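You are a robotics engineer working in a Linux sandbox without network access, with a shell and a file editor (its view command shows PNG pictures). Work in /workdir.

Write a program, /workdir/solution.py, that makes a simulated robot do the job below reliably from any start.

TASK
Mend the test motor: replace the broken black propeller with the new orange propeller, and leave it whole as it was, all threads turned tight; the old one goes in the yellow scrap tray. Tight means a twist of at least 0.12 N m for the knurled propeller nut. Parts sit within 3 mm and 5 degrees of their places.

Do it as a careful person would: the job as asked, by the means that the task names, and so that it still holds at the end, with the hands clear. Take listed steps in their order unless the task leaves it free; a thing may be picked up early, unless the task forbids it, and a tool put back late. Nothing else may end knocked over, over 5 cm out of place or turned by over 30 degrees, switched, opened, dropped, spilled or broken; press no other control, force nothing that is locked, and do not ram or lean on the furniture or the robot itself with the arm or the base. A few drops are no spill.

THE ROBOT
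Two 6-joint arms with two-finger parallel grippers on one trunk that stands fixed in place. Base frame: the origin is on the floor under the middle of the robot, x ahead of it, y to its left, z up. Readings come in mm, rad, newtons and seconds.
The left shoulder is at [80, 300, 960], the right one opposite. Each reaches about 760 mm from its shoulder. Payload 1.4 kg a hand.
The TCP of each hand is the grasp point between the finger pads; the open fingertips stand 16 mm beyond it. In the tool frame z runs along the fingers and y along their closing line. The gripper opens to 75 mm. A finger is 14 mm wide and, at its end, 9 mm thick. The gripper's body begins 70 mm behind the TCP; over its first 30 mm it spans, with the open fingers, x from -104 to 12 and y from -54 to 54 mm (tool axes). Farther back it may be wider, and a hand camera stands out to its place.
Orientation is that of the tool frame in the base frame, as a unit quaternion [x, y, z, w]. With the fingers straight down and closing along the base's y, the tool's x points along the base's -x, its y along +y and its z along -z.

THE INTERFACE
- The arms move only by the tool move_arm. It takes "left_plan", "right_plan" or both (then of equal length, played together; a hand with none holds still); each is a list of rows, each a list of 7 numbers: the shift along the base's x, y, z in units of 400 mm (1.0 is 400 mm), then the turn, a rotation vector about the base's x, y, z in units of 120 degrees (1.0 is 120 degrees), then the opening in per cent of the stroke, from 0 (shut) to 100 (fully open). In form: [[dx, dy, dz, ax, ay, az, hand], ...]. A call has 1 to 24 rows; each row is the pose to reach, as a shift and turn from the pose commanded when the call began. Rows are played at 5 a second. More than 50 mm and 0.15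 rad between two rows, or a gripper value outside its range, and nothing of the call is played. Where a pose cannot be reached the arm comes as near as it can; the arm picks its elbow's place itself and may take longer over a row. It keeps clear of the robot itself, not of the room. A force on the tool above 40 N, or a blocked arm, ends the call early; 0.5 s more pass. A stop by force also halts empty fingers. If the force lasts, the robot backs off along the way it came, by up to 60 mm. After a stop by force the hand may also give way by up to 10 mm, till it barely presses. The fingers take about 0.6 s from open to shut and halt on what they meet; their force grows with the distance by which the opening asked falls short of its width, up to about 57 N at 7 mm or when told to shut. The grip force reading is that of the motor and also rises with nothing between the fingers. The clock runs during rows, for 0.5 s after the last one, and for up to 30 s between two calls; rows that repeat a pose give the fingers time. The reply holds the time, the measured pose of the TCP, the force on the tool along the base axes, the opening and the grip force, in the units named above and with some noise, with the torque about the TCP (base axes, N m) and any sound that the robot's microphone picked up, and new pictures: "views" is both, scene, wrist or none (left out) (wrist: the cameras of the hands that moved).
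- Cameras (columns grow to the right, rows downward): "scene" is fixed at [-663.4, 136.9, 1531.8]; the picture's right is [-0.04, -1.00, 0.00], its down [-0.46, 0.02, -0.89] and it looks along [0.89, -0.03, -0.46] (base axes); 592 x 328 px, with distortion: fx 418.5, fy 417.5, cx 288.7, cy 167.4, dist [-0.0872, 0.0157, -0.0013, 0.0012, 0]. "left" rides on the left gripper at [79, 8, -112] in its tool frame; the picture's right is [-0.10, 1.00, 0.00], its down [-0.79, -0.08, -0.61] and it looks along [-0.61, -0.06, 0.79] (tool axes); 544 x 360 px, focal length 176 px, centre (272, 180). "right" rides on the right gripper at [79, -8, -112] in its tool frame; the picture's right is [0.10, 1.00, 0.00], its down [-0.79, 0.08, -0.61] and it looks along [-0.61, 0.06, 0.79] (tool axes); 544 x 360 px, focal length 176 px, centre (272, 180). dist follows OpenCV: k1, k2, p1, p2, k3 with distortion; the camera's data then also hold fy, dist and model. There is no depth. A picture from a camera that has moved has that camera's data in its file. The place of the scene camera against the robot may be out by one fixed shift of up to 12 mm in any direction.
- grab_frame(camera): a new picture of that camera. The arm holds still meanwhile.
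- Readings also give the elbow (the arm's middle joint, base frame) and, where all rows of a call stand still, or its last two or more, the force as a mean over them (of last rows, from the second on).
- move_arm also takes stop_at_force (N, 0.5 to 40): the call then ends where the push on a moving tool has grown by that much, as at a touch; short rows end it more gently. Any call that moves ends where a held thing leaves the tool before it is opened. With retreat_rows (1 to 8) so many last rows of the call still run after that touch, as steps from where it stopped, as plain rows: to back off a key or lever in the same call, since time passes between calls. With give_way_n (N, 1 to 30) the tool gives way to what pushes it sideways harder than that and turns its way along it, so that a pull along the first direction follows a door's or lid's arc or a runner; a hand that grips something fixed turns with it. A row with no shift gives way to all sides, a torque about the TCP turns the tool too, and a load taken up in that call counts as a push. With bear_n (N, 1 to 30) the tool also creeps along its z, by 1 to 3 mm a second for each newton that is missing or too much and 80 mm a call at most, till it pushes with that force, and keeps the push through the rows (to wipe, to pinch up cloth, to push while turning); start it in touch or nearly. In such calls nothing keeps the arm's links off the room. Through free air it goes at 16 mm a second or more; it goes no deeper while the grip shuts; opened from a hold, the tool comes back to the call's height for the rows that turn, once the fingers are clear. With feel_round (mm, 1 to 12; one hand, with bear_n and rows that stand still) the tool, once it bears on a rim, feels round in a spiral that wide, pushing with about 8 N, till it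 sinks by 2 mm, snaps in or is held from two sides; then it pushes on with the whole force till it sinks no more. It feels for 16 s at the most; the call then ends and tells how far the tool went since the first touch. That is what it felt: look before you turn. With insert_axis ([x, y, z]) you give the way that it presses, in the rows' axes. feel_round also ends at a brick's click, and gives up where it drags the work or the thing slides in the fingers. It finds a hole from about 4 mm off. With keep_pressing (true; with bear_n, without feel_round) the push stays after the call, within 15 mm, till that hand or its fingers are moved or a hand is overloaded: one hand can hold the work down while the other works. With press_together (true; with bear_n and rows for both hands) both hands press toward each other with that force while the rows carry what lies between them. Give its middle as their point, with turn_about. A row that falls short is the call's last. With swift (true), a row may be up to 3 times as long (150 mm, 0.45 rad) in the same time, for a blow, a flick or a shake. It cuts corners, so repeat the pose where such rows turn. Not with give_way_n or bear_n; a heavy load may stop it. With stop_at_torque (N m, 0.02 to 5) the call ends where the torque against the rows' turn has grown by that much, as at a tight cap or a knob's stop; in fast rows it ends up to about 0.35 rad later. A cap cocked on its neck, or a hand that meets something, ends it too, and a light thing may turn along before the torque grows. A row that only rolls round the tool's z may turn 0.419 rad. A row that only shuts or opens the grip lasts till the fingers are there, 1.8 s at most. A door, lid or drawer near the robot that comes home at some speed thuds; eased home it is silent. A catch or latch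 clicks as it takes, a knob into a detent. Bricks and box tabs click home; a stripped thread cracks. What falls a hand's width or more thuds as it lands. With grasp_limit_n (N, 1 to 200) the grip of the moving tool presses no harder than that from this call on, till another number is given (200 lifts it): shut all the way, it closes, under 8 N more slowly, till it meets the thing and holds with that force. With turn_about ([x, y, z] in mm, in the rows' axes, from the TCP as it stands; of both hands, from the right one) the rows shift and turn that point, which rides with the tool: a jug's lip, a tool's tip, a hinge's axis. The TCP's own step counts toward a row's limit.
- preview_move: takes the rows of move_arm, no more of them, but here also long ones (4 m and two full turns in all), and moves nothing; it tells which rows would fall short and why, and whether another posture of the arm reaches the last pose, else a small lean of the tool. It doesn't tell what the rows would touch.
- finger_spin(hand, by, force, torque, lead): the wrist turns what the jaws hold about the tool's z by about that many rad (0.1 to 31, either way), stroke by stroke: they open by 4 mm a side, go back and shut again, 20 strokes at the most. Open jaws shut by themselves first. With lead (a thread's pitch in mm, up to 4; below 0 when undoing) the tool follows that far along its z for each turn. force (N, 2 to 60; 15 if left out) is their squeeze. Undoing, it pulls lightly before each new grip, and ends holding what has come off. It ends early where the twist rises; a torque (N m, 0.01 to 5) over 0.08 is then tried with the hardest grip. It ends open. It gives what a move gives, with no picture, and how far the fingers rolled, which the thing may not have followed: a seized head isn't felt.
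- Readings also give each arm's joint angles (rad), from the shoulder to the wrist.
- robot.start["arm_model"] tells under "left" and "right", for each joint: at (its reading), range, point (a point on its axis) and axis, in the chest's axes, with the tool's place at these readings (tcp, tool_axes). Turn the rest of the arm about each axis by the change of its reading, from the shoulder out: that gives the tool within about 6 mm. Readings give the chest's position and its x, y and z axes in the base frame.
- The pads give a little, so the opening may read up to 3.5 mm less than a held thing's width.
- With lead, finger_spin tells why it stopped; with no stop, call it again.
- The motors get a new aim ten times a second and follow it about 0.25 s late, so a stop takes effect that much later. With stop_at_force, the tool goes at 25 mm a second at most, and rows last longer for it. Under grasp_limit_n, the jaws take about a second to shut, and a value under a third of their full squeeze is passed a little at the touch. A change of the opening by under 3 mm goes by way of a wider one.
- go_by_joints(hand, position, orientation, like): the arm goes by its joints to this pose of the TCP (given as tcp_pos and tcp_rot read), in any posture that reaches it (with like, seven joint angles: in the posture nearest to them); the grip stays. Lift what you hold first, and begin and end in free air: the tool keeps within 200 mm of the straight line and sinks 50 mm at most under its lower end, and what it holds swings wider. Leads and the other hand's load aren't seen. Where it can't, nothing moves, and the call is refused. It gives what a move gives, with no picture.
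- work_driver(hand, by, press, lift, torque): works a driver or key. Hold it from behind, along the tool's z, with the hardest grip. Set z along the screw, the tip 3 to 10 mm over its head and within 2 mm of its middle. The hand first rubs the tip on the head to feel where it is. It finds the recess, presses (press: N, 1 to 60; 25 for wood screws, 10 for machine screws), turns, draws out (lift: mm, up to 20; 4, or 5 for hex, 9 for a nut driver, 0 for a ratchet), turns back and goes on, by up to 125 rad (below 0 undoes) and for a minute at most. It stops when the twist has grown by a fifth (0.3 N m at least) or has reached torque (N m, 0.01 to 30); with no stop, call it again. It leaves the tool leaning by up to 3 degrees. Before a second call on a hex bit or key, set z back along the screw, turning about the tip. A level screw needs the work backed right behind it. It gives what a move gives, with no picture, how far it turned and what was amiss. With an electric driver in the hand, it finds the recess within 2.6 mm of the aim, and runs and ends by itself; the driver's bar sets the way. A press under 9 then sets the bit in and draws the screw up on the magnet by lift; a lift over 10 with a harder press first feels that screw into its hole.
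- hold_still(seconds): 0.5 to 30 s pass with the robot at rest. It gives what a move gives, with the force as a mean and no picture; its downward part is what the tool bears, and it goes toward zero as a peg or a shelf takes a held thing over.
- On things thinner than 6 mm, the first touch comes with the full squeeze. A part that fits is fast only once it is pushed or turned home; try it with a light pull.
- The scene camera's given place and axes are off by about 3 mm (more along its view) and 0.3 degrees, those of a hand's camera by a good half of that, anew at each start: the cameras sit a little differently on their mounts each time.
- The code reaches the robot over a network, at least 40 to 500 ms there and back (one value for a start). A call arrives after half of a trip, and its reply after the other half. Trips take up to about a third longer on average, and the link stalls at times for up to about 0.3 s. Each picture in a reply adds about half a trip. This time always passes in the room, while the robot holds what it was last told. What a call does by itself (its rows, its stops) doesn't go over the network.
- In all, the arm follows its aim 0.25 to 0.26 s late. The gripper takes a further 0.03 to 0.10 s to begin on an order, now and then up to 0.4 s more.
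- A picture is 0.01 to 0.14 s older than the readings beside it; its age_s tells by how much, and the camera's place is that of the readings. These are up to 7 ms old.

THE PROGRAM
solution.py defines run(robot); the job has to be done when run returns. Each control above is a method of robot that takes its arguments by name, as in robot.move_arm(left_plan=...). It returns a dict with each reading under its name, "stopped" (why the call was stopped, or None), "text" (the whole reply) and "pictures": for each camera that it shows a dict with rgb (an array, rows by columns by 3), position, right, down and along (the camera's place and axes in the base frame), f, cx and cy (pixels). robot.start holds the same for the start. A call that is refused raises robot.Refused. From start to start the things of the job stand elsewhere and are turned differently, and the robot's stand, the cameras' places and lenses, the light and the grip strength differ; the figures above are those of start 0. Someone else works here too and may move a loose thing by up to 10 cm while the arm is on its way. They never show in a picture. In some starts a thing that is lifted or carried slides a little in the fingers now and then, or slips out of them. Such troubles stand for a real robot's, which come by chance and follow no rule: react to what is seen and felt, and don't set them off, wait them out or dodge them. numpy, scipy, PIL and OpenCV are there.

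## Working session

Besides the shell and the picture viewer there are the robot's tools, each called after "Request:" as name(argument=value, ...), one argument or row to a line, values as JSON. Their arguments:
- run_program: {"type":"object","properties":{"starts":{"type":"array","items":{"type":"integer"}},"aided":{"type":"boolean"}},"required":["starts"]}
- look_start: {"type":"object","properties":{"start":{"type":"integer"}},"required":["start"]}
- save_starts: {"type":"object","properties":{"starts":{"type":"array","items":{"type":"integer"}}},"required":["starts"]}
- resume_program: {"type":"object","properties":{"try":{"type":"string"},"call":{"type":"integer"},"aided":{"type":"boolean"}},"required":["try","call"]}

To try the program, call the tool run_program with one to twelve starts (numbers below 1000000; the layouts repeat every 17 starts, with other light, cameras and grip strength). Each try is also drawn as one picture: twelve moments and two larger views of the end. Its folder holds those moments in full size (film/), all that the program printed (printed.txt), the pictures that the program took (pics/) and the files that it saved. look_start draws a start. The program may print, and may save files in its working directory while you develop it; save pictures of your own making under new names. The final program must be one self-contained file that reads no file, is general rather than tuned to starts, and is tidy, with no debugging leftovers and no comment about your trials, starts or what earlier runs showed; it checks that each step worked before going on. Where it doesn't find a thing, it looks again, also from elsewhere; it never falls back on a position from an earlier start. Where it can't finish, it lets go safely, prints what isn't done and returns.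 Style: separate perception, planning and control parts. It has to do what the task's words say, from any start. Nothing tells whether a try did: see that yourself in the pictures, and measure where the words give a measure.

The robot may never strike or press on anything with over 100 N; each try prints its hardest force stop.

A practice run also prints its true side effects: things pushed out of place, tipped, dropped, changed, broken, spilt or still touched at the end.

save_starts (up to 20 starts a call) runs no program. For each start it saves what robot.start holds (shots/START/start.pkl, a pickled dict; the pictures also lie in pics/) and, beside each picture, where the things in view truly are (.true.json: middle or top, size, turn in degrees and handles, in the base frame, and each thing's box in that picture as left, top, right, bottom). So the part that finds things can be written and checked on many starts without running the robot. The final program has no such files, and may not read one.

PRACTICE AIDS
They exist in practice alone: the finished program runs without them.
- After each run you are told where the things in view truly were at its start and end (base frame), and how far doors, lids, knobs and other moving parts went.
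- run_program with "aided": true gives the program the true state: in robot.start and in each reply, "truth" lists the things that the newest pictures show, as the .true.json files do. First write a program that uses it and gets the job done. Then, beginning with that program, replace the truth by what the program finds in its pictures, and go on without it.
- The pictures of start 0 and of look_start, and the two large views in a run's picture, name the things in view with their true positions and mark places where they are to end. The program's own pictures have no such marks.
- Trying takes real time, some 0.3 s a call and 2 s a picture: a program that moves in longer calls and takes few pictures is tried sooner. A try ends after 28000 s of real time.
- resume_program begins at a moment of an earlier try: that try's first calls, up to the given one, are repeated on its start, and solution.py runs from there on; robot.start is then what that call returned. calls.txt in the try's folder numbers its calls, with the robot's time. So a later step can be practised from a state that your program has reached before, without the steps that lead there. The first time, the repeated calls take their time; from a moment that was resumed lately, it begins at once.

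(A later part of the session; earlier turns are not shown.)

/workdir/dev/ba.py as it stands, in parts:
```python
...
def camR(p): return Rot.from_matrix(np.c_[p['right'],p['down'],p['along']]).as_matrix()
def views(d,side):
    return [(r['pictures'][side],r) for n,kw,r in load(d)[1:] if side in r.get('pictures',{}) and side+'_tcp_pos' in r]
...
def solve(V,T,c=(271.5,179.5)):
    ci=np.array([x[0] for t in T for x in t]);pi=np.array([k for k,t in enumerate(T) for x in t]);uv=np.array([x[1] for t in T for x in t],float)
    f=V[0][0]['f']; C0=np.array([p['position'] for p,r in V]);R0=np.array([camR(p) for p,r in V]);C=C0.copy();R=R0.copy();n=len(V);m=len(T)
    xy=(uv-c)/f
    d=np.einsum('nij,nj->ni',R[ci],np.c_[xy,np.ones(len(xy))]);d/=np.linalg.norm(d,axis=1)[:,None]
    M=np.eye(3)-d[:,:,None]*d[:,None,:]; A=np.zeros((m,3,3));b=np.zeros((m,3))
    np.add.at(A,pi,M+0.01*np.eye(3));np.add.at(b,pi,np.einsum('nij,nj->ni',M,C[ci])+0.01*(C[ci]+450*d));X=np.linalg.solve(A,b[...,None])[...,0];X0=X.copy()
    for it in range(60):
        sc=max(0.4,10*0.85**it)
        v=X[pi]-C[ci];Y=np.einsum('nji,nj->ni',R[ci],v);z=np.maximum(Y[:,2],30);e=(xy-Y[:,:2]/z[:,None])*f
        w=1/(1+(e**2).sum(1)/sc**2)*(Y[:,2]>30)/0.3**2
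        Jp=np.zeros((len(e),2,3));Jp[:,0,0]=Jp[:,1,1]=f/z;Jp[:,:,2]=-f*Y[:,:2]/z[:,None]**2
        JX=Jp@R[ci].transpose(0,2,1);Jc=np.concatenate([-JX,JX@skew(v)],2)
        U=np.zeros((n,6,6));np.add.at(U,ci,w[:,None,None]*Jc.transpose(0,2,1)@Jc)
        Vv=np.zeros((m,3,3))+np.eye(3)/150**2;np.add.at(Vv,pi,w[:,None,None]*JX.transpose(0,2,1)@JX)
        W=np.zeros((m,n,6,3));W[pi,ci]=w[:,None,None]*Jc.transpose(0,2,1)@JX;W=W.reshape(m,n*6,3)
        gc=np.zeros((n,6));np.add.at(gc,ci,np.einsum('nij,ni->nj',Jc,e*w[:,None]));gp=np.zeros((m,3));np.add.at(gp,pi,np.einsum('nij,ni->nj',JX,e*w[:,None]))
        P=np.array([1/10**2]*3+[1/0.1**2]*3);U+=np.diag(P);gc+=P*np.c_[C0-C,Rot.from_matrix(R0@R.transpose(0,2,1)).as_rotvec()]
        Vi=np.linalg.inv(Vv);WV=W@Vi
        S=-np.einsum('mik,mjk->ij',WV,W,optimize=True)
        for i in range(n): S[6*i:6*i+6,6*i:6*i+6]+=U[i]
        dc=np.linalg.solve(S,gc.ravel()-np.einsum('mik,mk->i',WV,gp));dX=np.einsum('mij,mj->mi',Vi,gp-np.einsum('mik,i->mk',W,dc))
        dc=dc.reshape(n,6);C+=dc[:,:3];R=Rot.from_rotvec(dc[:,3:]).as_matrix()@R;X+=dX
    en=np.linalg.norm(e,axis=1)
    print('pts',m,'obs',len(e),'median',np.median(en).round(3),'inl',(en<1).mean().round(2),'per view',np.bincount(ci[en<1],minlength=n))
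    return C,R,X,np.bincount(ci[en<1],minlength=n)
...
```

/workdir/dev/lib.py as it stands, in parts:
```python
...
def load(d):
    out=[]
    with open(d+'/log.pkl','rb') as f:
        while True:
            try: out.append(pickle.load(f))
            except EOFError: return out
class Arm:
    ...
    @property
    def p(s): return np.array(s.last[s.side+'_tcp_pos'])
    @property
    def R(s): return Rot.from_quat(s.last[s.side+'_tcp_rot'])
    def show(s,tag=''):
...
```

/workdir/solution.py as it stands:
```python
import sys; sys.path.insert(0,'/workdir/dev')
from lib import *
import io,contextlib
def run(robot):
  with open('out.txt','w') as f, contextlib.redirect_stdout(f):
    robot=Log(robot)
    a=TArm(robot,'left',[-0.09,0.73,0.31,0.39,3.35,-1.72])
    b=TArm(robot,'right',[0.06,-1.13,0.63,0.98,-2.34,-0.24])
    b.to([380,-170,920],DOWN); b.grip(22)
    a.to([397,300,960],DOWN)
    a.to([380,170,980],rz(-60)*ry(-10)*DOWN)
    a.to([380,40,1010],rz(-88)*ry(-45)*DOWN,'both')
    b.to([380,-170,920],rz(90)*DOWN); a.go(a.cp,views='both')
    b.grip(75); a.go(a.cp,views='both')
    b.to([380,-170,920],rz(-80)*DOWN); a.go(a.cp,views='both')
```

View /workdir/dev/m.png

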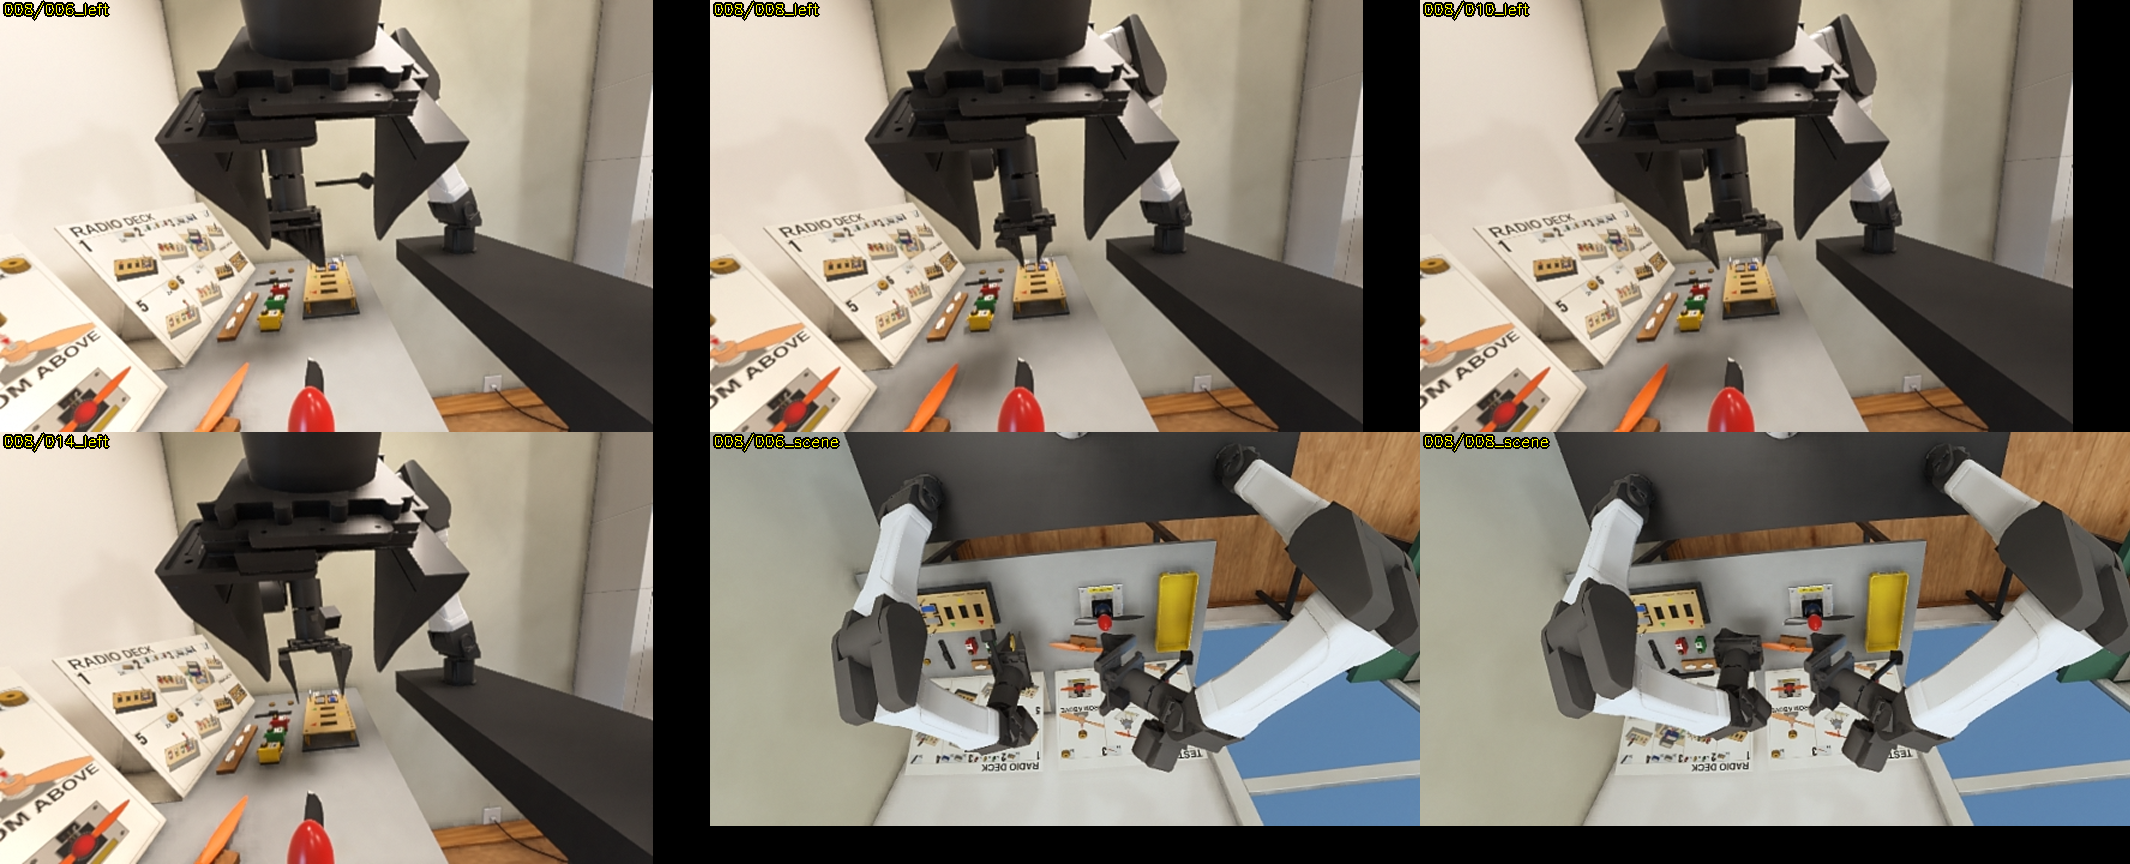

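```bash
cd /workdir/dev; cat > t5.py <<'E'
from ba import *
d='../runs/008_start4';V=views(d,'left');st=load(d)[0][2];K=Kin(st,'left');K2=Kin(st,'right')
off=np.radians([-0.09,0.73,0.31,0.39,3.35,-1.72]);mt=np.array([1.56,-2.55,-0.76]);off2=np.radians([0.06,-1.13,0.63,0.98,-2.34,-0.24])
out=[]
for k,ax,o in((0,0,0),(1,1,-43),(2,1,-43),(3,1,0)):
    p,r=V[k]
    q=np.array(r['left_joint angles'])[J];p0,R0=K.fk(q);p1,R1=K.fk(q+off);D=R1@R0.T
    c=p1+D@(p['position']-p0)+R1@mt;Rc=D@camR(p)
    pt,Rt=K2.fk(np.array(r['right_joint angles'])[J]+off2)
    a,z=np.meshgrid(np.arange(-130,130,0.5),np.arange(-260,50,0.5));P=np.zeros(a.shape+(3,));P[...,ax]=a;P[...,2]=z;P[...,1-ax]=o
    Y=((P@Rt.T+pt)-c)@Rc;u=(Y[...,0]/Y[...,2]*175.6+271.5).astype('f');v=(Y[...,1]/Y[...,2]*175.6+179.5).astype('f')
    im=cv2.remap(p['rgb'][...,::-1],u,v,cv2.INTER_CUBIC);im=((im/255)**0.6*255).astype(np.uint8)
    for g in range(-120,130,20):
        x=int((g+130)*2);cv2.line(im,(x,0),(x,620),(0,0,255) if g==0 else (255,200,0),1);cv2.putText(im,str(g),(x-14,612),0,0.35,(0,0,200),1)
    for g in range(-240,50,20):
        y=int((g+260)*2);cv2.line(im,(0,y),(520,y),(0,0,255) if g==0 else (255,200,0),1);cv2.putText(im,str(g),(0,y),0,0.35,(0,0,200),1)
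    out.append(im)
cv2.imwrite('m.png',np.hstack(out))
E
python3 t5.py
```

```text
(no output)
```

View /workdir/dev/m.png

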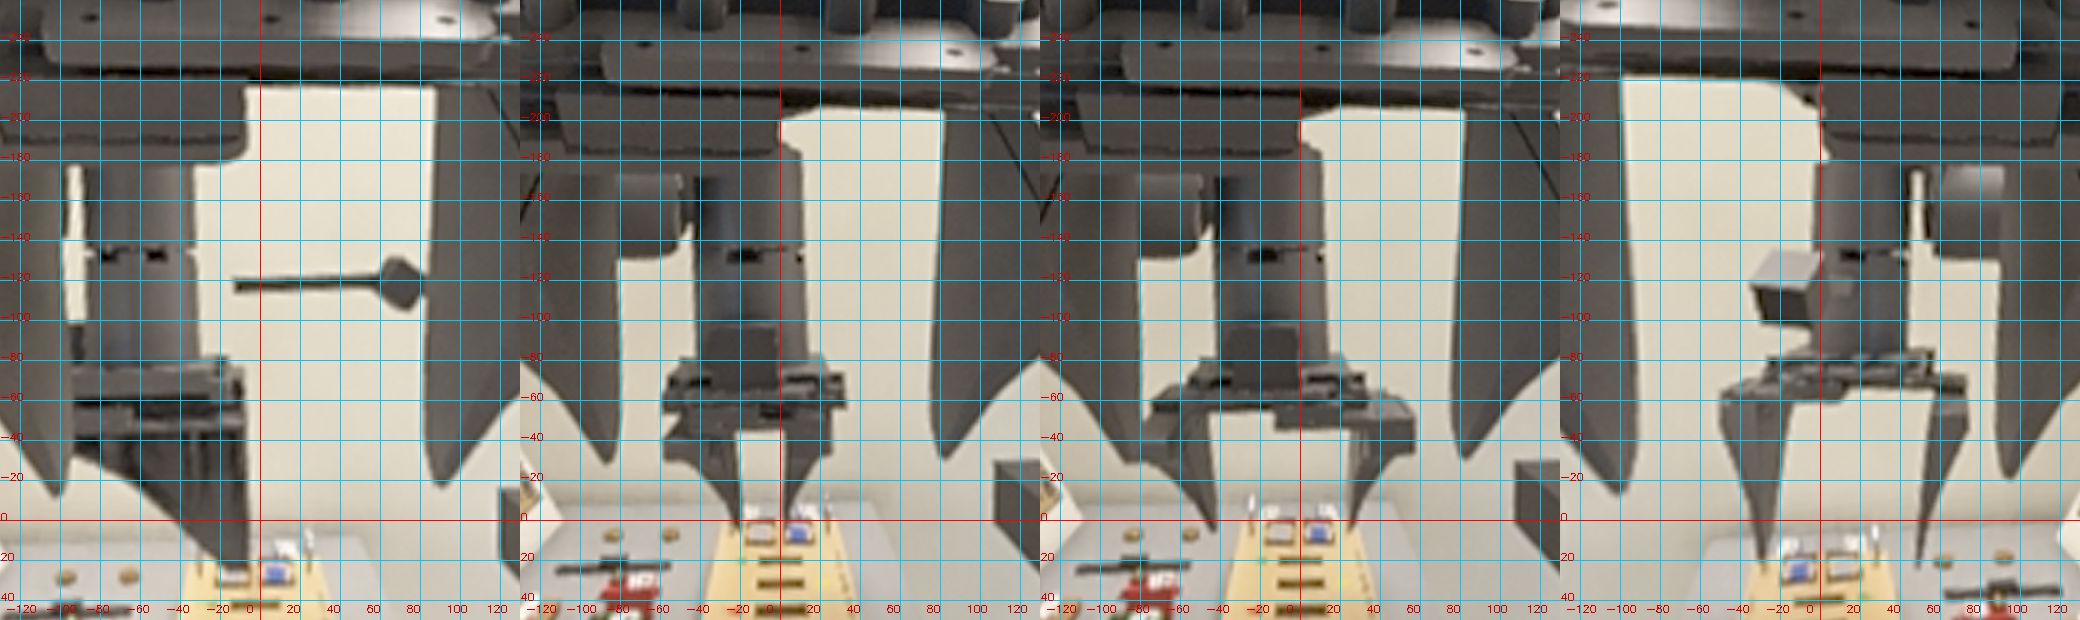

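```bash
cd /workdir/dev; cat > tr.py <<'E'
from lib import *
import sys
L=load(sys.argv[1]);last={}
for i,(n,kw,r) in enumerate(L):
    s=''
    for t in r.get('truth') or []:
        if any(k in t['name'] for k in('nut','cone','black prop','orange prop','propeller holder','yellow scrap')):
            v=(t['centre'],t['yaw'],t.get('tilt'),t.get('size'),t.get('foot_top_z'))
            if last.get(t['name'])!=v: s+=f" [{t['name'].split()[-1][:4]+t['name'][:2]} {v[0]} y{v[1]} t{v[2]}"+(f" {v[3]} {v[4]}]" if t['name'] not in last else ']')
            last[t['name']]=v
    if s: print(i,n,r.get('t'),s)
E
python3 tr.py ../runs/007_start4
```

```text
0 start 0.0  [propor [536.0, -23.0, 771.0] y-103.0 t0 [203.0, 19.0, 11.0] [766.0, 777.0]] [conere [400.0, 40.0, 871.0] y-90.0 t0 [35.0, 33.0, 42.0] [850.0, 892.0]] [propbr [400.0, 50.0, 843.0] y-90.0 t0 [184.0, 19.0, 11.0] [838.0, 849.0]] [trayye [450.0, 250.0, 755.0] y-90.0 t0 [100.0, 250.0, 30.0] [740.0, 770.0]]
2 move_arm 3.7  [holdpr [536.0, -23.0, 759.0] y-103.0 t0 [80.0, 50.0, 39.0] [740.0, 779.0]]
4 move_arm 6.0  [propbr [400.0, 50.0, 844.0] y-90.0 t0]
8 move_arm 11.8  [propbr [400.0, 50.0, 844.0] y-89.0 t1]
9 move_arm 14.1  [nutkn [400.0, 40.0, 855.0] y-90.0 t0 [24.0, 23.0, 12.0] [849.0, 861.0]] [conere [400.0, 40.0, 921.0] y-90.0 t0] [propbr [400.0, 50.0, 843.0] y-89.0 t0]
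10 move_arm 15.8  [conere [303.0, 121.0, 899.0] y-90.0 t0]
11 move_arm 18.1  [conere [307.0, 122.0, 801.0] y-90.0 t1] [propbr [400.0, 50.0, 843.0] y-91.0 t3]
12 move_arm 19.1  [conere [308.0, 122.0, 800.0] y-90.0 t2]
13 move_arm 20.2  [propbr [401.0, 50.0, 843.0] y-92.0 t3]
14 move_arm 21.3  [conere [309.0, 122.0, 800.0] y-90.0 t2] [propbr [401.0, 50.0, 843.0] y-93.0 t3]
15 move_arm 22.3  [conere [310.0, 122.0, 800.0] y-90.0 t2] [propbr [401.0, 50.0, 843.0] y-94.0 t3]
16 move_arm 23.4  [conere [310.0, 121.0, 800.0] y-90.0 t2]
17 move_arm 24.5  [conere [311.0, 121.0, 800.0] y-90.0 t2] [propbr [401.0, 50.0, 843.0] y-95.0 t3]
18 move_arm 25.6  [conere [311.0, 121.0, 799.0] y-90.0 t2] [propbr [402.0, 50.0, 843.0] y-95.0 t3]
19 move_arm 26.7  [conere [312.0, 121.0, 799.0] y-90.0 t2] [propbr [402.0, 49.0, 843.0] y-96.0 t3]
21 move_arm 28.8  [propbr [402.0, 49.0, 843.0] y-96.0 t2]
22 move_arm 29.9  [conere [312.0, 121.0, 799.0] y-90.0 t3] [propbr [402.0, 49.0, 843.0] y-97.0 t3]
23 move_arm 31.2  [conere [313.0, 121.0, 801.0] y-90.0 t3] [propbr [402.0, 49.0, 843.0] y-97.0 t2]
24 move_arm 32.7  [conere [392.0, 138.0, 755.0] y89.0 t114] [propbr [402.0, 49.0, 843.0] y-98.0 t0]
25 move_arm 34.4  [conere [393.0, 137.0, 755.0] y91.0 t109]
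71 move_arm 92.6  [propbr [402.0, 49.0, 843.0] y-98.0 t1]
73 move_arm 96.6  [propbr [394.0, 48.0, 843.0] y-48.0 t0]
74 finger_spin 134.4  [nutkn [400.0, 40.0, 856.0] y-1.0 t0] [propbr [395.0, 32.0, 843.0] y56.0 t0]
76 finger_spin 163.0  [nutkn [400.0, 40.0, 856.0] y14.0 t0]
78 finger_spin 191.2  [nutkn [400.0, 40.0, 856.0] y23.0 t0] [propbr [395.0, 32.0, 843.0] y53.0 t0]
```

```bash
cd /workdir/dev; stat -c '%y %n' ../runs/004*/solution.py ../runs/004*/log.pkl ../runs/007*/solution.py ../runs/007*/log.pkl; cat > t6.py <<'E'
from ba import *
d='../runs/007_start4';V=views(d,'left');st=load(d)[0][2];K=Kin(st,'left')
off=np.radians([-0.09,0.73,0.31,0.39,3.35,-1.72]);mt=np.array([1.56,-2.55,-0.76])
O=np.array([398.7,48.3,732.5])
def cam(k):
    p,r=V[k]
    q=np.array(r['left_joint angles'])[J];p0,R0=K.fk(q);p1,R1=K.fk(q+off);D=R1@R0.T
    return p,p1+D@(p['position']-p0)+R1@mt-O,D@camR(p)
def rect(k,o,ea,eb,ra,rb,s=4):
    p,c,Rc=cam(k)
    a,b=np.meshgrid(np.arange(*ra,1/s),np.arange(*rb,1/s));P=np.array(o)+a[...,None]*np.array(ea)+b[...,None]*np.array(eb)
    Y=(P-c)@Rc;u=(Y[...,0]/Y[...,2]*175.6+271.5).astype('f');v=(Y[...,1]/Y[...,2]*175.6+179.5).astype('f')
    im=cv2.remap(p['rgb'][...,::-1],u,v,cv2.INTER_CUBIC);im=((im/255)**0.75*255).astype(np.uint8);o=im.copy()
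    for g in range(ra[0],ra[1],10): cv2.line(o,((g-ra[0])*s,0),((g-ra[0])*s,2000),(0,0,255) if g==0 else (255,200,0),1)
    for g in range(rb[0],rb[1],10): cv2.line(o,(0,(g-rb[0])*s),(2000,(g-rb[0])*s),(0,0,255) if g==0 else (255,200,0),1)
    im=cv2.addWeighted(im,.6,o,.4,0)
    for g in range(ra[0],ra[1],20): cv2.putText(im,str(g),((g-ra[0])*s-10,12),0,0.4,(0,0,255),1)
    for g in range(rb[0],rb[1],20): cv2.putText(im,str(g),(0,(g-rb[0])*s+4),0,0.4,(0,0,255),1)
    return im
out=[rect(7,[0,0,0],[0,1,0],[0,0,-1],(-60,60),(-150,10)),rect(5,[0,0,6],[0,1,0],[1,0,0],(-80,80),(-80,80)),rect(8,[0,0,6],[0,1,0],[1,0,0],(-80,80),(-80,80))]
cv2.imwrite('m.png',np.hstack(out));print(cam(7)[1])
E
python3 t6.py
```

```text
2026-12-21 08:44:09.146206664 +0000 ../runs/004_start4/solution.py
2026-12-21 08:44:09.564084163 +0000 ../runs/004_start8/solution.py
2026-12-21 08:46:09.515574930 +0000 ../runs/004_start4/log.pkl
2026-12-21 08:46:08.611695884 +0000 ../runs/004_start8/log.pkl
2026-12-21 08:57:37.686270923 +0000 ../runs/007_start4/solution.py
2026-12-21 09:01:25.571613324 +0000 ../runs/007_start4/log.pkl
[-175.59    1.82  100.18]
```

View /workdir/dev/m.png

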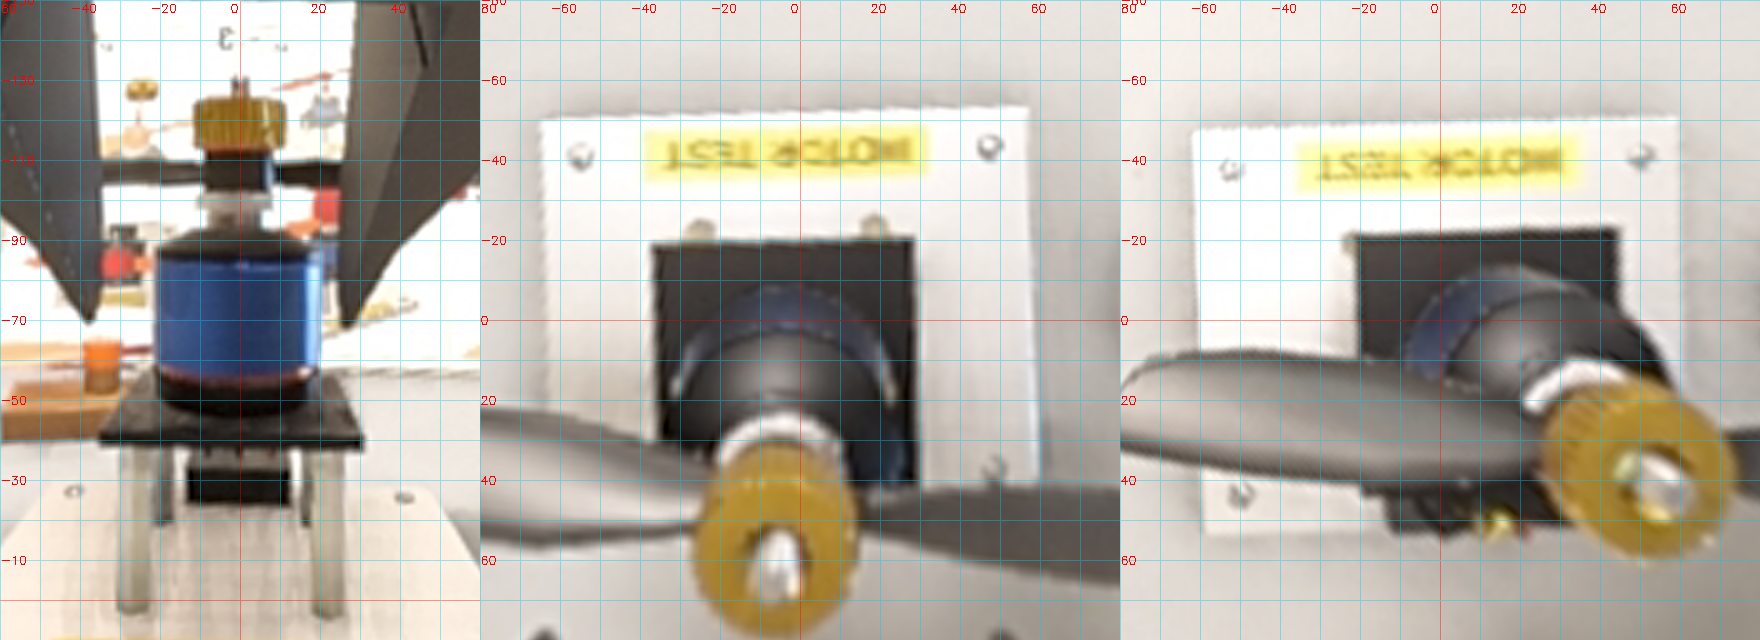

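```bash
mkdir -p /workdir/src; cd /workdir/dev; cat > vis.py <<'E'
import numpy as np, cv2
from scipy.spatial.transform import Rotation as Rot
def turn(w): return cv2.Rodrigues(np.asarray(w,float))[0]
def rotvec(R): return Rot.from_matrix(R).as_rotvec()
def pose(R=None,p=(0,0,0)):
    T=np.eye(4); T[:3,3]=p
    if R is not None: T[:3,:3]=R
    return T
def inv(T): return pose(T[:3,:3].T,-T[:3,:3].T@T[:3,3])
def apply(T,P): return np.asarray(P,float)@T[:3,:3].T+T[:3,3]
def nudge(x): return pose(turn(x[3:]),x[:3])
def twist(T): return np.r_[T[:3,3],rotvec(T[:3,:3])]
def box(x0,x1,y0,y1,z0,z1): return np.array([(x,y,z) for x in(x0,x1) for y in(y0,y1) for z in{z0,z1}],float)
def lathe(prof,n=40):
    a=np.arange(n)*2*np.pi/n
    return np.concatenate([np.c_[r*np.cos(a),r*np.sin(a),np.full(n,z)] for r,z in prof])
class View:
    def __init__(s,pic):
        s.rgb=pic['rgb']; s.f=pic['f']; s.c=np.array([pic['cx'],pic['cy']])-0.5
        im=s.rgb.astype(np.float32); s.h,s.w=im.shape[:2]
        v=im.mean(2); sat=(im.max(2)-im.min(2))/(v+1); m=(v>90)&(im.max(2)<245)&(sat<0.25)
        g=np.median(im[m]/v[m][:,None],axis=0) if m.sum()>500 else np.ones(3)
        im=im/g.astype(np.float32); s.im=im; R,G,B=im.transpose(2,0,1)
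        s.ch={'dark':-im.mean(2),'any':im.mean(2),'bright':im.mean(2),'red':R-G,'yellow':(R+G)/2-B,'blue':B-(R+G)/2,'orange':R-B}
    def px(s,Y): return Y[...,:2]/np.maximum(Y[...,2:],5)*s.f+s.c
    def at(s,name,uv):
        uv=uv.astype(np.float32)
        return cv2.remap(s.ch[name],uv[...,0],uv[...,1],cv2.INTER_LINEAR,borderMode=cv2.BORDER_REPLICATE)
def hull(uv): return cv2.convexHull(uv.astype(np.float32),returnPoints=False)[:,0]
def outline(view,T,parts,hidden=None,gap=2.0):
    layer=np.zeros((view.h,view.w),np.uint8); out=[]
    for k,(pts,ch) in enumerate(parts,1):
        Y=apply(T,pts)
        if Y[:,2].min()<10: continue
        uv=view.px(Y); h=hull(uv); poly=np.round(uv[h]*8).astype(np.int32)
        cv2.fillConvexPoly(layer,poly,k,shift=3); cv2.polylines(layer,[poly],True,k,3,shift=3)
        if ch is None: continue
        a,b=h,np.roll(h,-1); e=uv[b]-uv[a]; L=np.linalg.norm(e,axis=1); cum=np.r_[0,np.cumsum(L)]
        t=np.arange(gap/2,cum[-1],gap); i=np.searchsorted(cum,t,'right')-1; u=(t-cum[i])/L[i]
        keep=(L[i]<8)|((u*L[i]>1.5)&((1-u)*L[i]>1.5)); i,u=i[keep],u[keep]
        w=u/Y[b[i],2]/(u/Y[b[i],2]+(1-u)/Y[a[i],2])
        out.append((pts[a[i]]+(pts[b[i]]-pts[a[i]])*w[:,None],np.c_[e[i,1],-e[i,0]]/L[i,None],np.full(len(i),k)))
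    if not out: return np.zeros((0,3)),np.zeros((0,2)),np.zeros(0,int)
    P,N,K=map(np.concatenate,zip(*out)); uv=np.round(view.px(apply(T,P))).astype(int)
    if hidden is not None: layer[hidden]=255
    ok=(uv>=3).all(1)&(uv[:,0]<view.w-3)&(uv[:,1]<view.h-3); ok[ok]=layer[uv[ok,1],uv[ok,0]]<=K[ok]
    return P[ok],N[ok],K[ok]-1
def edges(view,uv,N,K,parts,reach):
    t=np.arange(-reach-1,reach+1.01,0.25); d=np.zeros(len(uv)); g=np.zeros(len(uv))
    for k in set(K):
        m=K==k; ch=parts[k][1]; line=uv[m,None]+t[None,:,None]*N[m,None]; side=np.c_[-N[m,1],N[m,0]][:,None]*0.8
        prof=(view.at(ch,line)+view.at(ch,line+side)+view.at(ch,line-side))/3
        fall=prof[:,:-6]-prof[:,6:]; tt=t[3:-3]
        if ch=='any': fall=np.abs(fall)
        peak=(fall[:,1:-1]>=fall[:,:-2])&(fall[:,1:-1]>fall[:,2:])
        j=(np.where(peak,fall[:,1:-1],0)*np.exp(-0.5*(tt[1:-1]/reach)**2)).argmax(1)+1; r=np.arange(len(j))
        near=np.clip(j[:,None]+np.arange(-4,5),0,len(tt)-1); w=np.maximum(fall[r[:,None],near]-0.7*fall[r,j,None],0)+1e-6
        d[m]=(w*tt[near]).sum(1)/w.sum(1); g[m]=fall[r,j]*peak[r,j-1]
    return d,g
def fit(view,T0,parts,cov,hidden=None,reaches=(6,4,3,2,2),start=None):
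    T=T0 if start is None else start; prior=np.linalg.inv(cov)
    for reach in reaches:
        P,N,K=outline(view,T,parts,hidden)
        if len(P)<8: return T,np.zeros((6,6)),0,None
        uv=view.px(apply(T,P)); d,g=edges(view,uv,N,K,parts,reach); goal=uv+d[:,None]*N
        sure=np.clip((g-5)/15,0,1)
        for it in range(4):
            Y=apply(T,P); r=((goal-view.px(Y))*N).sum(1)
            G=np.c_[N,-(N*Y[:,:2]).sum(1)/Y[:,2]]*(view.f/Y[:,2:])@T[:3,:3]; Jm=np.c_[G,np.cross(P,G)]
            w=sure/(1+(r/(reach/4 if it else reach/2))**2)/0.7**2
            H=Jm.T@(Jm*w[:,None])
            T=T@nudge(np.linalg.solve(H+prior,Jm.T@(w*r)-prior@twist(inv(T0)@T)))
    return T,H,float(np.mean((np.abs(r)<0.8)&(g>8))),(P,N,K,goal,r,g)
def draw(view,T,parts,hidden=None,info=None,s=4,pad=12,crop=None):
    P,N,K=outline(view,T,parts,hidden);uv=view.px(apply(T,P))
    x0,y0=np.maximum(uv.min(0).astype(int)-pad,0);x1,y1=uv.max(0).astype(int)+pad
    if crop: x0,y0,x1,y1=crop
    im=cv2.resize(view.rgb[y0:y1,x0:x1,::-1].copy(),None,fx=s,fy=s,interpolation=cv2.INTER_CUBIC)
    for u in uv: cv2.circle(im,tuple((((u-[x0,y0]+.5)*s-.5)*8).astype(int)),8,(0,255,0),-1,shift=3)
    if info is not None:
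        for u,g in zip(info[3],info[5]):
            if g>8: cv2.circle(im,tuple((((u-[x0,y0]+.5)*s-.5)*8).astype(int)),6,(255,0,255),-1,shift=3)
    return im[::-1,::-1]
def sheet(ims,cols,path='/workdir/dev/m.png',size=None):
    if size: ims=[cv2.resize(np.ascontiguousarray(i),None,fx=size/max(i.shape[:2]),fy=size/max(i.shape[:2]),interpolation=cv2.INTER_AREA) for i in ims]
    H=max(i.shape[0] for i in ims);W=max(i.shape[1] for i in ims)
    ims=[cv2.copyMakeBorder(np.ascontiguousarray(i),0,H-i.shape[0],0,W-i.shape[1],0) for i in ims]
    while len(ims)%cols: ims.append(ims[0]*0)
    cv2.imwrite(path,np.vstack([np.hstack(ims[r:r+cols]) for r in range(0,len(ims),cols)]))
E
cat > t7.py <<'E'
# mean gripper picture over all starts, with guessed finger model overlaid
from vis import *; import pickle
out=[]
for side,sg in(('left',1),('right',-1)):
    ims=[];Ts=[]
    for s in range(17):
        d=pickle.load(open(f'../shots/{s}/start.pkl','rb'));p=d['pictures'][side];ims.append(p['rgb'])
        R=Rot.from_quat(d[side+'_tcp_rot']).as_matrix();Ts.append(twist(inv(pose(R,d[side+'_tcp_pos']))@pose(np.c_[p['right'],p['down'],p['along']],p['position'])))
    print(side,np.mean(Ts,0).round(4),np.std(Ts,0).round(4))
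    m=np.mean(ims,0)[140:360,110:440,::-1];m=((m/255)**0.6*255).astype(np.uint8)
    m=cv2.resize(m,None,fx=3,fy=3,interpolation=cv2.INTER_CUBIC)
    for x in range(120,440,20): cv2.putText(m,str(x),((x-110)*3-12,10),0,0.35,(0,0,255),1);cv2.line(m,((x-110)*3+1,12),((x-110)*3+1,20),(0,0,255))
    for y in range(160,360,20): cv2.putText(m,str(y),(0,(y-140)*3+4),0,0.35,(0,0,255),1)
    out.append(m)
sheet(out,2)
E
python3 t7.py
```

```text
left [  78.9126    7.758  -113.5961   -0.4963   -0.5474    1.6014] [0.2116 0.1479 0.2363 0.0011 0.0013 0.0011]
right [  78.9835   -7.8363 -112.7446   -0.5334   -0.484     1.4153] [0.3614 0.4178 0.2206 0.0013 0.0016 0.0012]
```

View /workdir/dev/m.png

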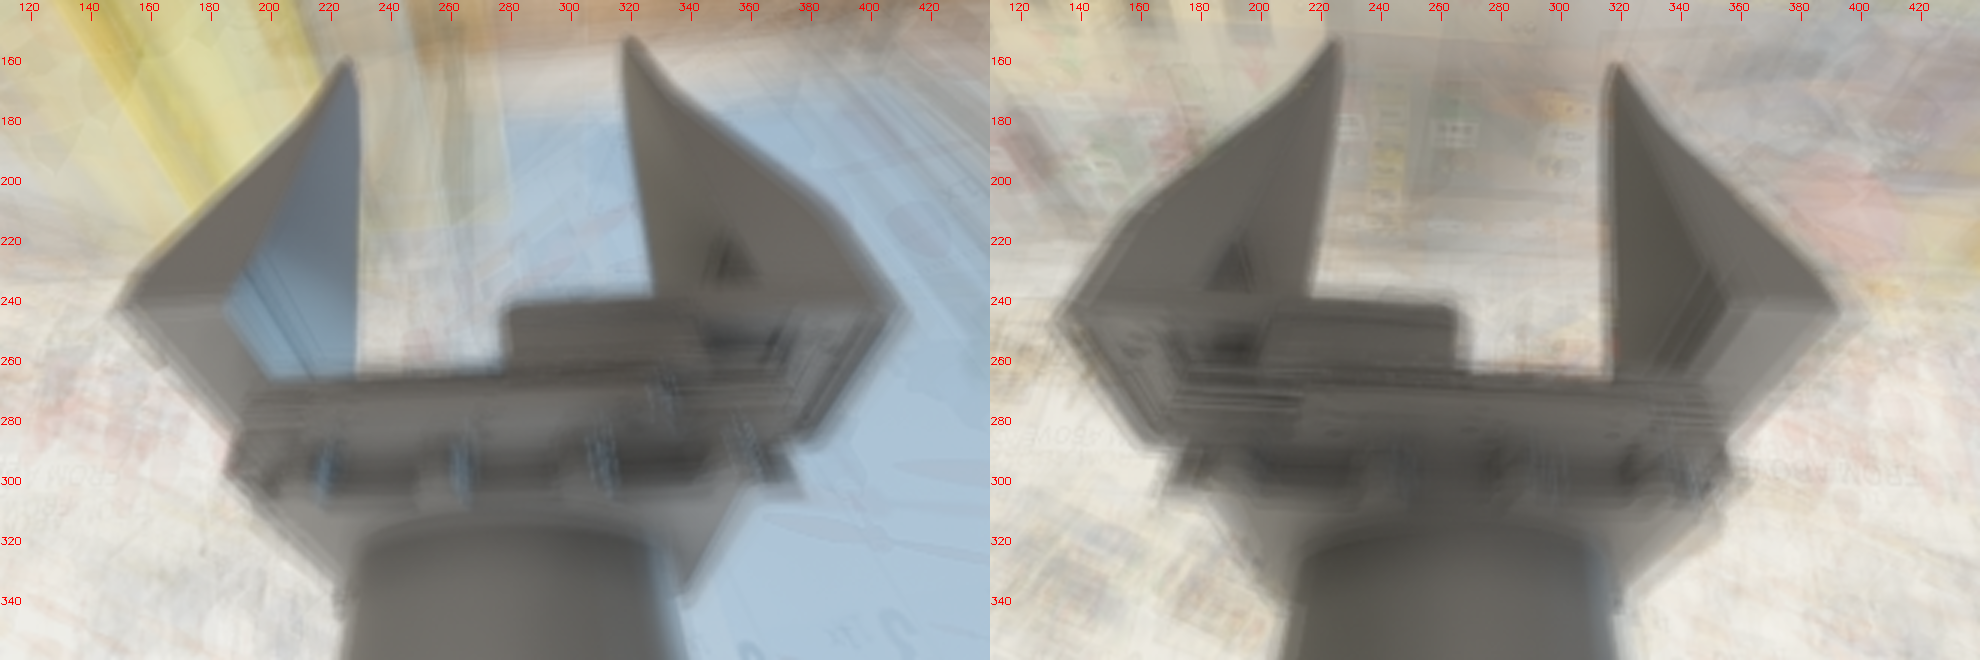

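```bash
cd /workdir/dev; cat > t8.py <<'E'
from vis import *; from lib import load
np.set_printoptions(suppress=True,precision=2,linewidth=200)
M={}
for side in('left','right'):
    Ts=[]
    for d in('004_start4','004_start8'):
        for n,kw,r in load('../runs/'+d)[1:]:
            if side in r.get('pictures',{}):
                p=r['pictures'][side];R=Rot.from_quat(r[side+'_tcp_rot']).as_matrix();Ts.append(twist(inv(pose(R,r[side+'_tcp_pos']))@pose(np.c_[p['right'],p['down'],p['along']],p['position'])))
    print(side,np.mean(Ts,0).round(4).tolist(),np.std(Ts,0)*[1,1,1,1000,1000,1000]);M[side]=nudge(np.mean(Ts,0))
T=M['left']
def back(u,ax,v):
    d=T[:3,:3]@np.r_[(np.array(u)-[271.5,179.5])/175.6,1];return T[:3,3]+d*(v-T[ax,3])/d[ax]
print('outer -');[print(back(u,0,6)) for u in[(225,159),(220,165),(211,178),(195,194),(170,217),(155,230),(147,242)]]
print('outer +');[print(back(u,0,6)) for u in[(321,151),(327,158),(335,170),(355,185),(385,208),(400,228),(412,244)]]
print('inner -');[print(back(u,1,-37.5)) for u in[(226,159),(229,170),(230,190),(229,230),(228,264)]]
print('inner +');[print(back(u,1,37.5)) for u in[(319,151),(317,158),(319,185),(323,212),(327,238)]]
E
python3 t8.py
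```

```text
left [78.7006, 7.8193, -113.6023, -0.4966, -0.547, 1.6009] [0.26 0.24 0.28 1.1  1.01 0.81]
right [78.6127, -7.5789, -112.7802, -0.5336, -0.4837, 1.4149] [0.24 0.41 0.19 0.8  0.99 0.87]
outer -
[  6.   -38.58  13.91]
[  6.   -40.77   5.  ]
[  6.   -43.46 -11.9 ]
[  6.   -49.59 -28.44]
[  6.   -57.77 -47.06]
[  6.   -62.07 -55.65]
[  6.   -62.34 -62.84]
outer +
[ 6.   41.25 13.62]
[ 6.   43.25  2.24]
[  6.    44.67 -14.02]
[  6.    51.86 -31.08]
[  6.    59.82 -50.72]
[  6.    60.33 -63.23]
[  6.    60.66 -71.43]
inner -
[  6.3  -37.5   13.25]
[ -4.49 -37.5   12.61]
[-17.32 -37.5    0.75]
[-35.59 -37.5  -27.07]
[-48.84 -37.5  -47.93]
inner +
[11.   37.5   5.12]
[ 2.01 37.5   9.85]
[-15.6   37.5   -3.34]
[-27.63  37.5  -21.61]
[-37.72  37.5  -37.84]
```

Request:
save_starts(
  starts=[17,18,19,20,21,22,23,24,25,26,27,28,29,30,31,32,33],
)

```text
shots/17: start.pkl, pics/000_scene.true.json, pics/000_right.true.json, pics/000_left.true.json
shots/18: start.pkl, pics/000_scene.true.json, pics/000_right.true.json, pics/000_left.true.json
shots/19: start.pkl, pics/000_scene.true.json, pics/000_right.true.json, pics/000_left.true.json
shots/20: start.pkl, pics/000_scene.true.json, pics/000_right.true.json, pics/000_left.true.json
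shots/21: start.pkl, pics/000_scene.true.json, pics/000_right.true.json, pics/000_left.true.json
shots/22: start.pkl, pics/000_scene.true.json, pics/000_right.true.json, pics/000_left.true.json
shots/23: start.pkl, pics/000_scene.true.json, pics/000_right.true.json, pics/000_left.true.json
shots/24: start.pkl, pics/000_scene.true.json, pics/000_right.true.json, pics/000_left.true.json
shots/25: start.pkl, pics/000_scene.true.json, pics/000_right.true.json, pics/000_left.true.json
shots/26: start.pkl, pics/000_scene.true.json, pics/000_right.true.json, pics/000_left.true.json
shots/27: start.pkl, pics/000_scene.true.json, pics/000_right.true.json, pics/000_left.true.json
shots/28: start.pkl, pics/000_scene.true.json, pics/000_right.true.json, pics/000_left.true.json
shots/29: start.pkl, pics/000_scene.true.json, pics/000_right.true.json, pics/000_left.true.json
shots/30: start.pkl, pics/000_scene.true.json, pics/000_right.true.json, pics/000_left.true.json
shots/31: start.pkl, pics/000_scene.true.json, pics/000_right.true.json, pics/000_left.true.json
shots/32: start.pkl, pics/000_scene.true.json, pics/000_right.true.json, pics/000_left.true.json
shots/33: start.pkl, pics/000_scene.true.json, pics/000_right.true.json, pics/000_left.true.json
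```

```bash
cd /workdir/dev; python3 - <<'E'
s=open('vis.py').read()
s=s.replace("""    for k,(pts,ch) in enumerate(parts,1):
        Y=apply(T,pts)
        if Y[:,2].min()<10: continue
        uv=view.px(Y); h=hull(uv); poly=np.round(uv[h]*8).astype(np.int32)
        cv2.fillConvexPoly(layer,poly,k,shift=3); cv2.polylines(layer,[poly],True,k,3,shift=3)
        if ch is None: continue
        a,b=h,np.roll(h,-1); e=uv[b]-uv[a];""","""    for k,(pts,ch,*chain) in enumerate(parts,1):
        Y=apply(T,pts)
        if Y[:,2].min()<10: continue
        uv=view.px(Y)
        if chain:
            h=np.arange(len(pts))[::1 if cv2.contourArea(uv.astype(np.float32),True)>0 else -1]; a,b=h[:-1],h[1:]
        else:
            h=hull(uv); a,b=h,np.roll(h,-1)
        poly=np.round(uv[h]*8).astype(np.int32)
        cv2.fillPoly(layer,[poly],k,shift=3); cv2.polylines(layer,[poly],True,k,3,shift=3)
        if ch is None: continue
        e=uv[b]-uv[a];""")
open('vis.py','w').write(s)
E
cat > t9.py <<'E'
from vis import *; import pickle
np.set_printoptions(suppress=True,precision=2,linewidth=200)
A=np.array([[6,-62.1,-55.6],[6,-57.8,-47],[6,-49.6,-28.4],[6,-43.5,-12],[6,-41.8,-2],[6,-40.5,8],[5,-39.6,14],[3,-38.6,16],[0,-37.7,15.5],[-4.5,-37.5,12.6],[-17.3,-37.5,0.7],[-27,-37.5,-14],[-35.6,-37.5,-27],[-45,-37.5,-42]])
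B=np.array([[6,60.3,-63],[6,59.8,-50.7],[6,51.9,-31],[6,44.7,-14],[6,43.2,-2],[6,42,8],[5,41,14],[3,39.5,16],[0,38.2,15.5],[-4,37.5,11],[-15.6,37.5,-3.3],[-22,37.5,-13],[-27.6,37.5,-21.6],[-35,37.5,-34]])
M={'left':nudge(np.array([78.7006,7.8193,-113.6023,-0.4966,-0.547,1.6009])),'right':nudge(np.array([78.6127,-7.5789,-112.7802,-0.5336,-0.4837,1.4149]))}
res={}
for side,sg in(('left',1),('right',-1)):
    F=[A*[1,sg,1],B*[1,sg,1]];Vs=[View(pickle.load(open(f'../shots/{s}/start.pkl','rb'))['pictures'][side]) for s in range(34)]
    T0=inv(M[side]);Ts=[T0]*34
    cov=np.diag([2,2,2,.003,.003,.003])**2
    for rnd in range(7):
        parts=[(f,'dark',True) for f in F];I=[]
        for i,v in enumerate(Vs):
            Ts[i],H,sc,info=fit(v,T0,parts,cov,reaches=(8,5,3,2) if rnd<2 else (2,2),start=Ts[i]);I.append((sc,info))
        X=np.array([twist(inv(T0)@T) for T in Ts]);mean=nudge(X.mean(0))
        # move vertices along the picture normal by the mean residual, re-centre on the mean mount
        for k in range(2):
            P=np.concatenate([inf[0][(inf[2]==k)&(inf[5]>12)] for s,inf in I]);r=np.concatenate([inf[4][(inf[2]==k)&(inf[5]>12)] for s,inf in I]);N=np.concatenate([inf[1][(inf[2]==k)&(inf[5]>12)] for s,inf in I])
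            v=Vs[0];uv=v.px(apply(T0,P));vu=v.px(apply(T0,F[k]));cum=np.r_[0,np.cumsum(np.linalg.norm(np.diff(vu,axis=0),axis=1))]
            for j in range(len(F[k])):
                rad=max(1.5,0.5*min(np.r_[np.diff(cum),99][j],np.r_[99,np.diff(cum)][j]));m=np.linalg.norm(uv-vu[j],axis=1)<rad+1.5
                if m.sum()<5: continue
                n=N[m].mean(0);n/=np.linalg.norm(n);Y=apply(T0,F[k][j]);Y[:2]+=0.8*np.median(r[m])*n*Y[2]/v.f;F[k][j]=apply(inv(T0),Y)
            F[k]=apply(mean,F[k])
        Ts=[T@inv(mean) for T in Ts]
    print(side,'std',X.std(0)*[1,1,1,57,57,57],'score',np.array([s for s,i in I]).round(2).min(),'sig',np.sqrt(np.diag(np.linalg.inv(H+np.linalg.inv(cov))))*[1,1,1,57,57,57])
    print('  s4,s8 mount shift',[twist(inv(Ts[i]))[:3]-M[side][:3,3] for i in(4,8)])
    res[side]=[f*[1,sg,1] for f in F]
    if side=='left': ims=[draw(Vs[i],Ts[i],parts,info=I[i][1],s=3) for i in(0,4,5,8)]
print(np.c_[res['left'][0],res['right'][0],res['left'][1],res['right'][1]])
pickle.dump(res,open('fingers.pkl','wb'));sheet(ims,2)
E
python3 t9.py
```

```text
left std [1.2  1.19 1.96 0.08 0.04 0.05] score 0.76 sig [0.13 0.09 0.3  0.1  0.13 0.15]
  s4,s8 mount shift [array([ 0.27, -1.73, -0.32]), array([ 1.36, -2.15, -2.15])]
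right std [1.35 1.38 1.6  0.07 0.05 0.04] score 0.84 sig [0.13 0.09 0.26 0.1  0.13 0.14]
  s4,s8 mount shift [array([ 1.34, -0.64, -2.56]), array([-0.59, -1.59,  0.64])]
[[  5.78 -61.96 -54.58   6.21 -62.49 -54.98   6.2   60.62 -61.34   6.58  60.12 -61.8 ]
 [  6.02 -57.92 -45.78   6.45 -58.45 -46.19   6.03  59.78 -49.17   6.41  59.3  -49.62]
 [  6.07 -49.88 -27.08   6.51 -50.41 -27.48   5.83  51.66 -29.61   6.22  51.17 -30.06]
 [  5.89 -43.7  -10.76   6.3  -44.2  -11.18   5.86  44.49 -12.56   6.25  44.03 -13.01]
 [  5.97 -42.19  -0.68   6.34 -42.62  -1.13   5.67  42.63  -0.71   6.06  42.17  -1.16]
 [  5.74 -40.64   9.19   6.14 -41.12   8.76   5.38  41.04   9.06   5.77  40.61   8.61]
 [  4.98 -39.86  15.38   5.41 -40.34  14.97   4.58  40.71  15.27   4.94  40.2   14.8 ]
 [  2.86 -38.79  17.29   3.3  -39.23  16.9    3.27  38.87  17.77   3.68  38.34  17.34]
 [ -0.26 -38.3   16.66   0.15 -38.76  16.24  -0.26  38.15  16.89   0.1   37.7   16.42]
 [ -4.69 -37.34  13.85  -4.29 -37.86  13.42  -4.2   37.26  12.4   -3.82  36.75  11.94]
 [-17.47 -37.56   1.88 -17.06 -38.16   1.45 -15.76  37.04  -1.95 -15.38  36.51  -2.42]
 [-27.13 -37.57 -12.85 -26.71 -38.15 -13.28 -22.13  37.2  -11.66 -21.76  36.66 -12.13]
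 [-35.69 -37.49 -25.88 -35.29 -37.99 -26.3  -27.7   37.33 -20.27 -27.33  36.81 -20.73]
 [-45.07 -37.22 -40.91 -44.65 -37.92 -41.33 -35.06  37.38 -32.69 -34.69  36.87 -33.15]]
```

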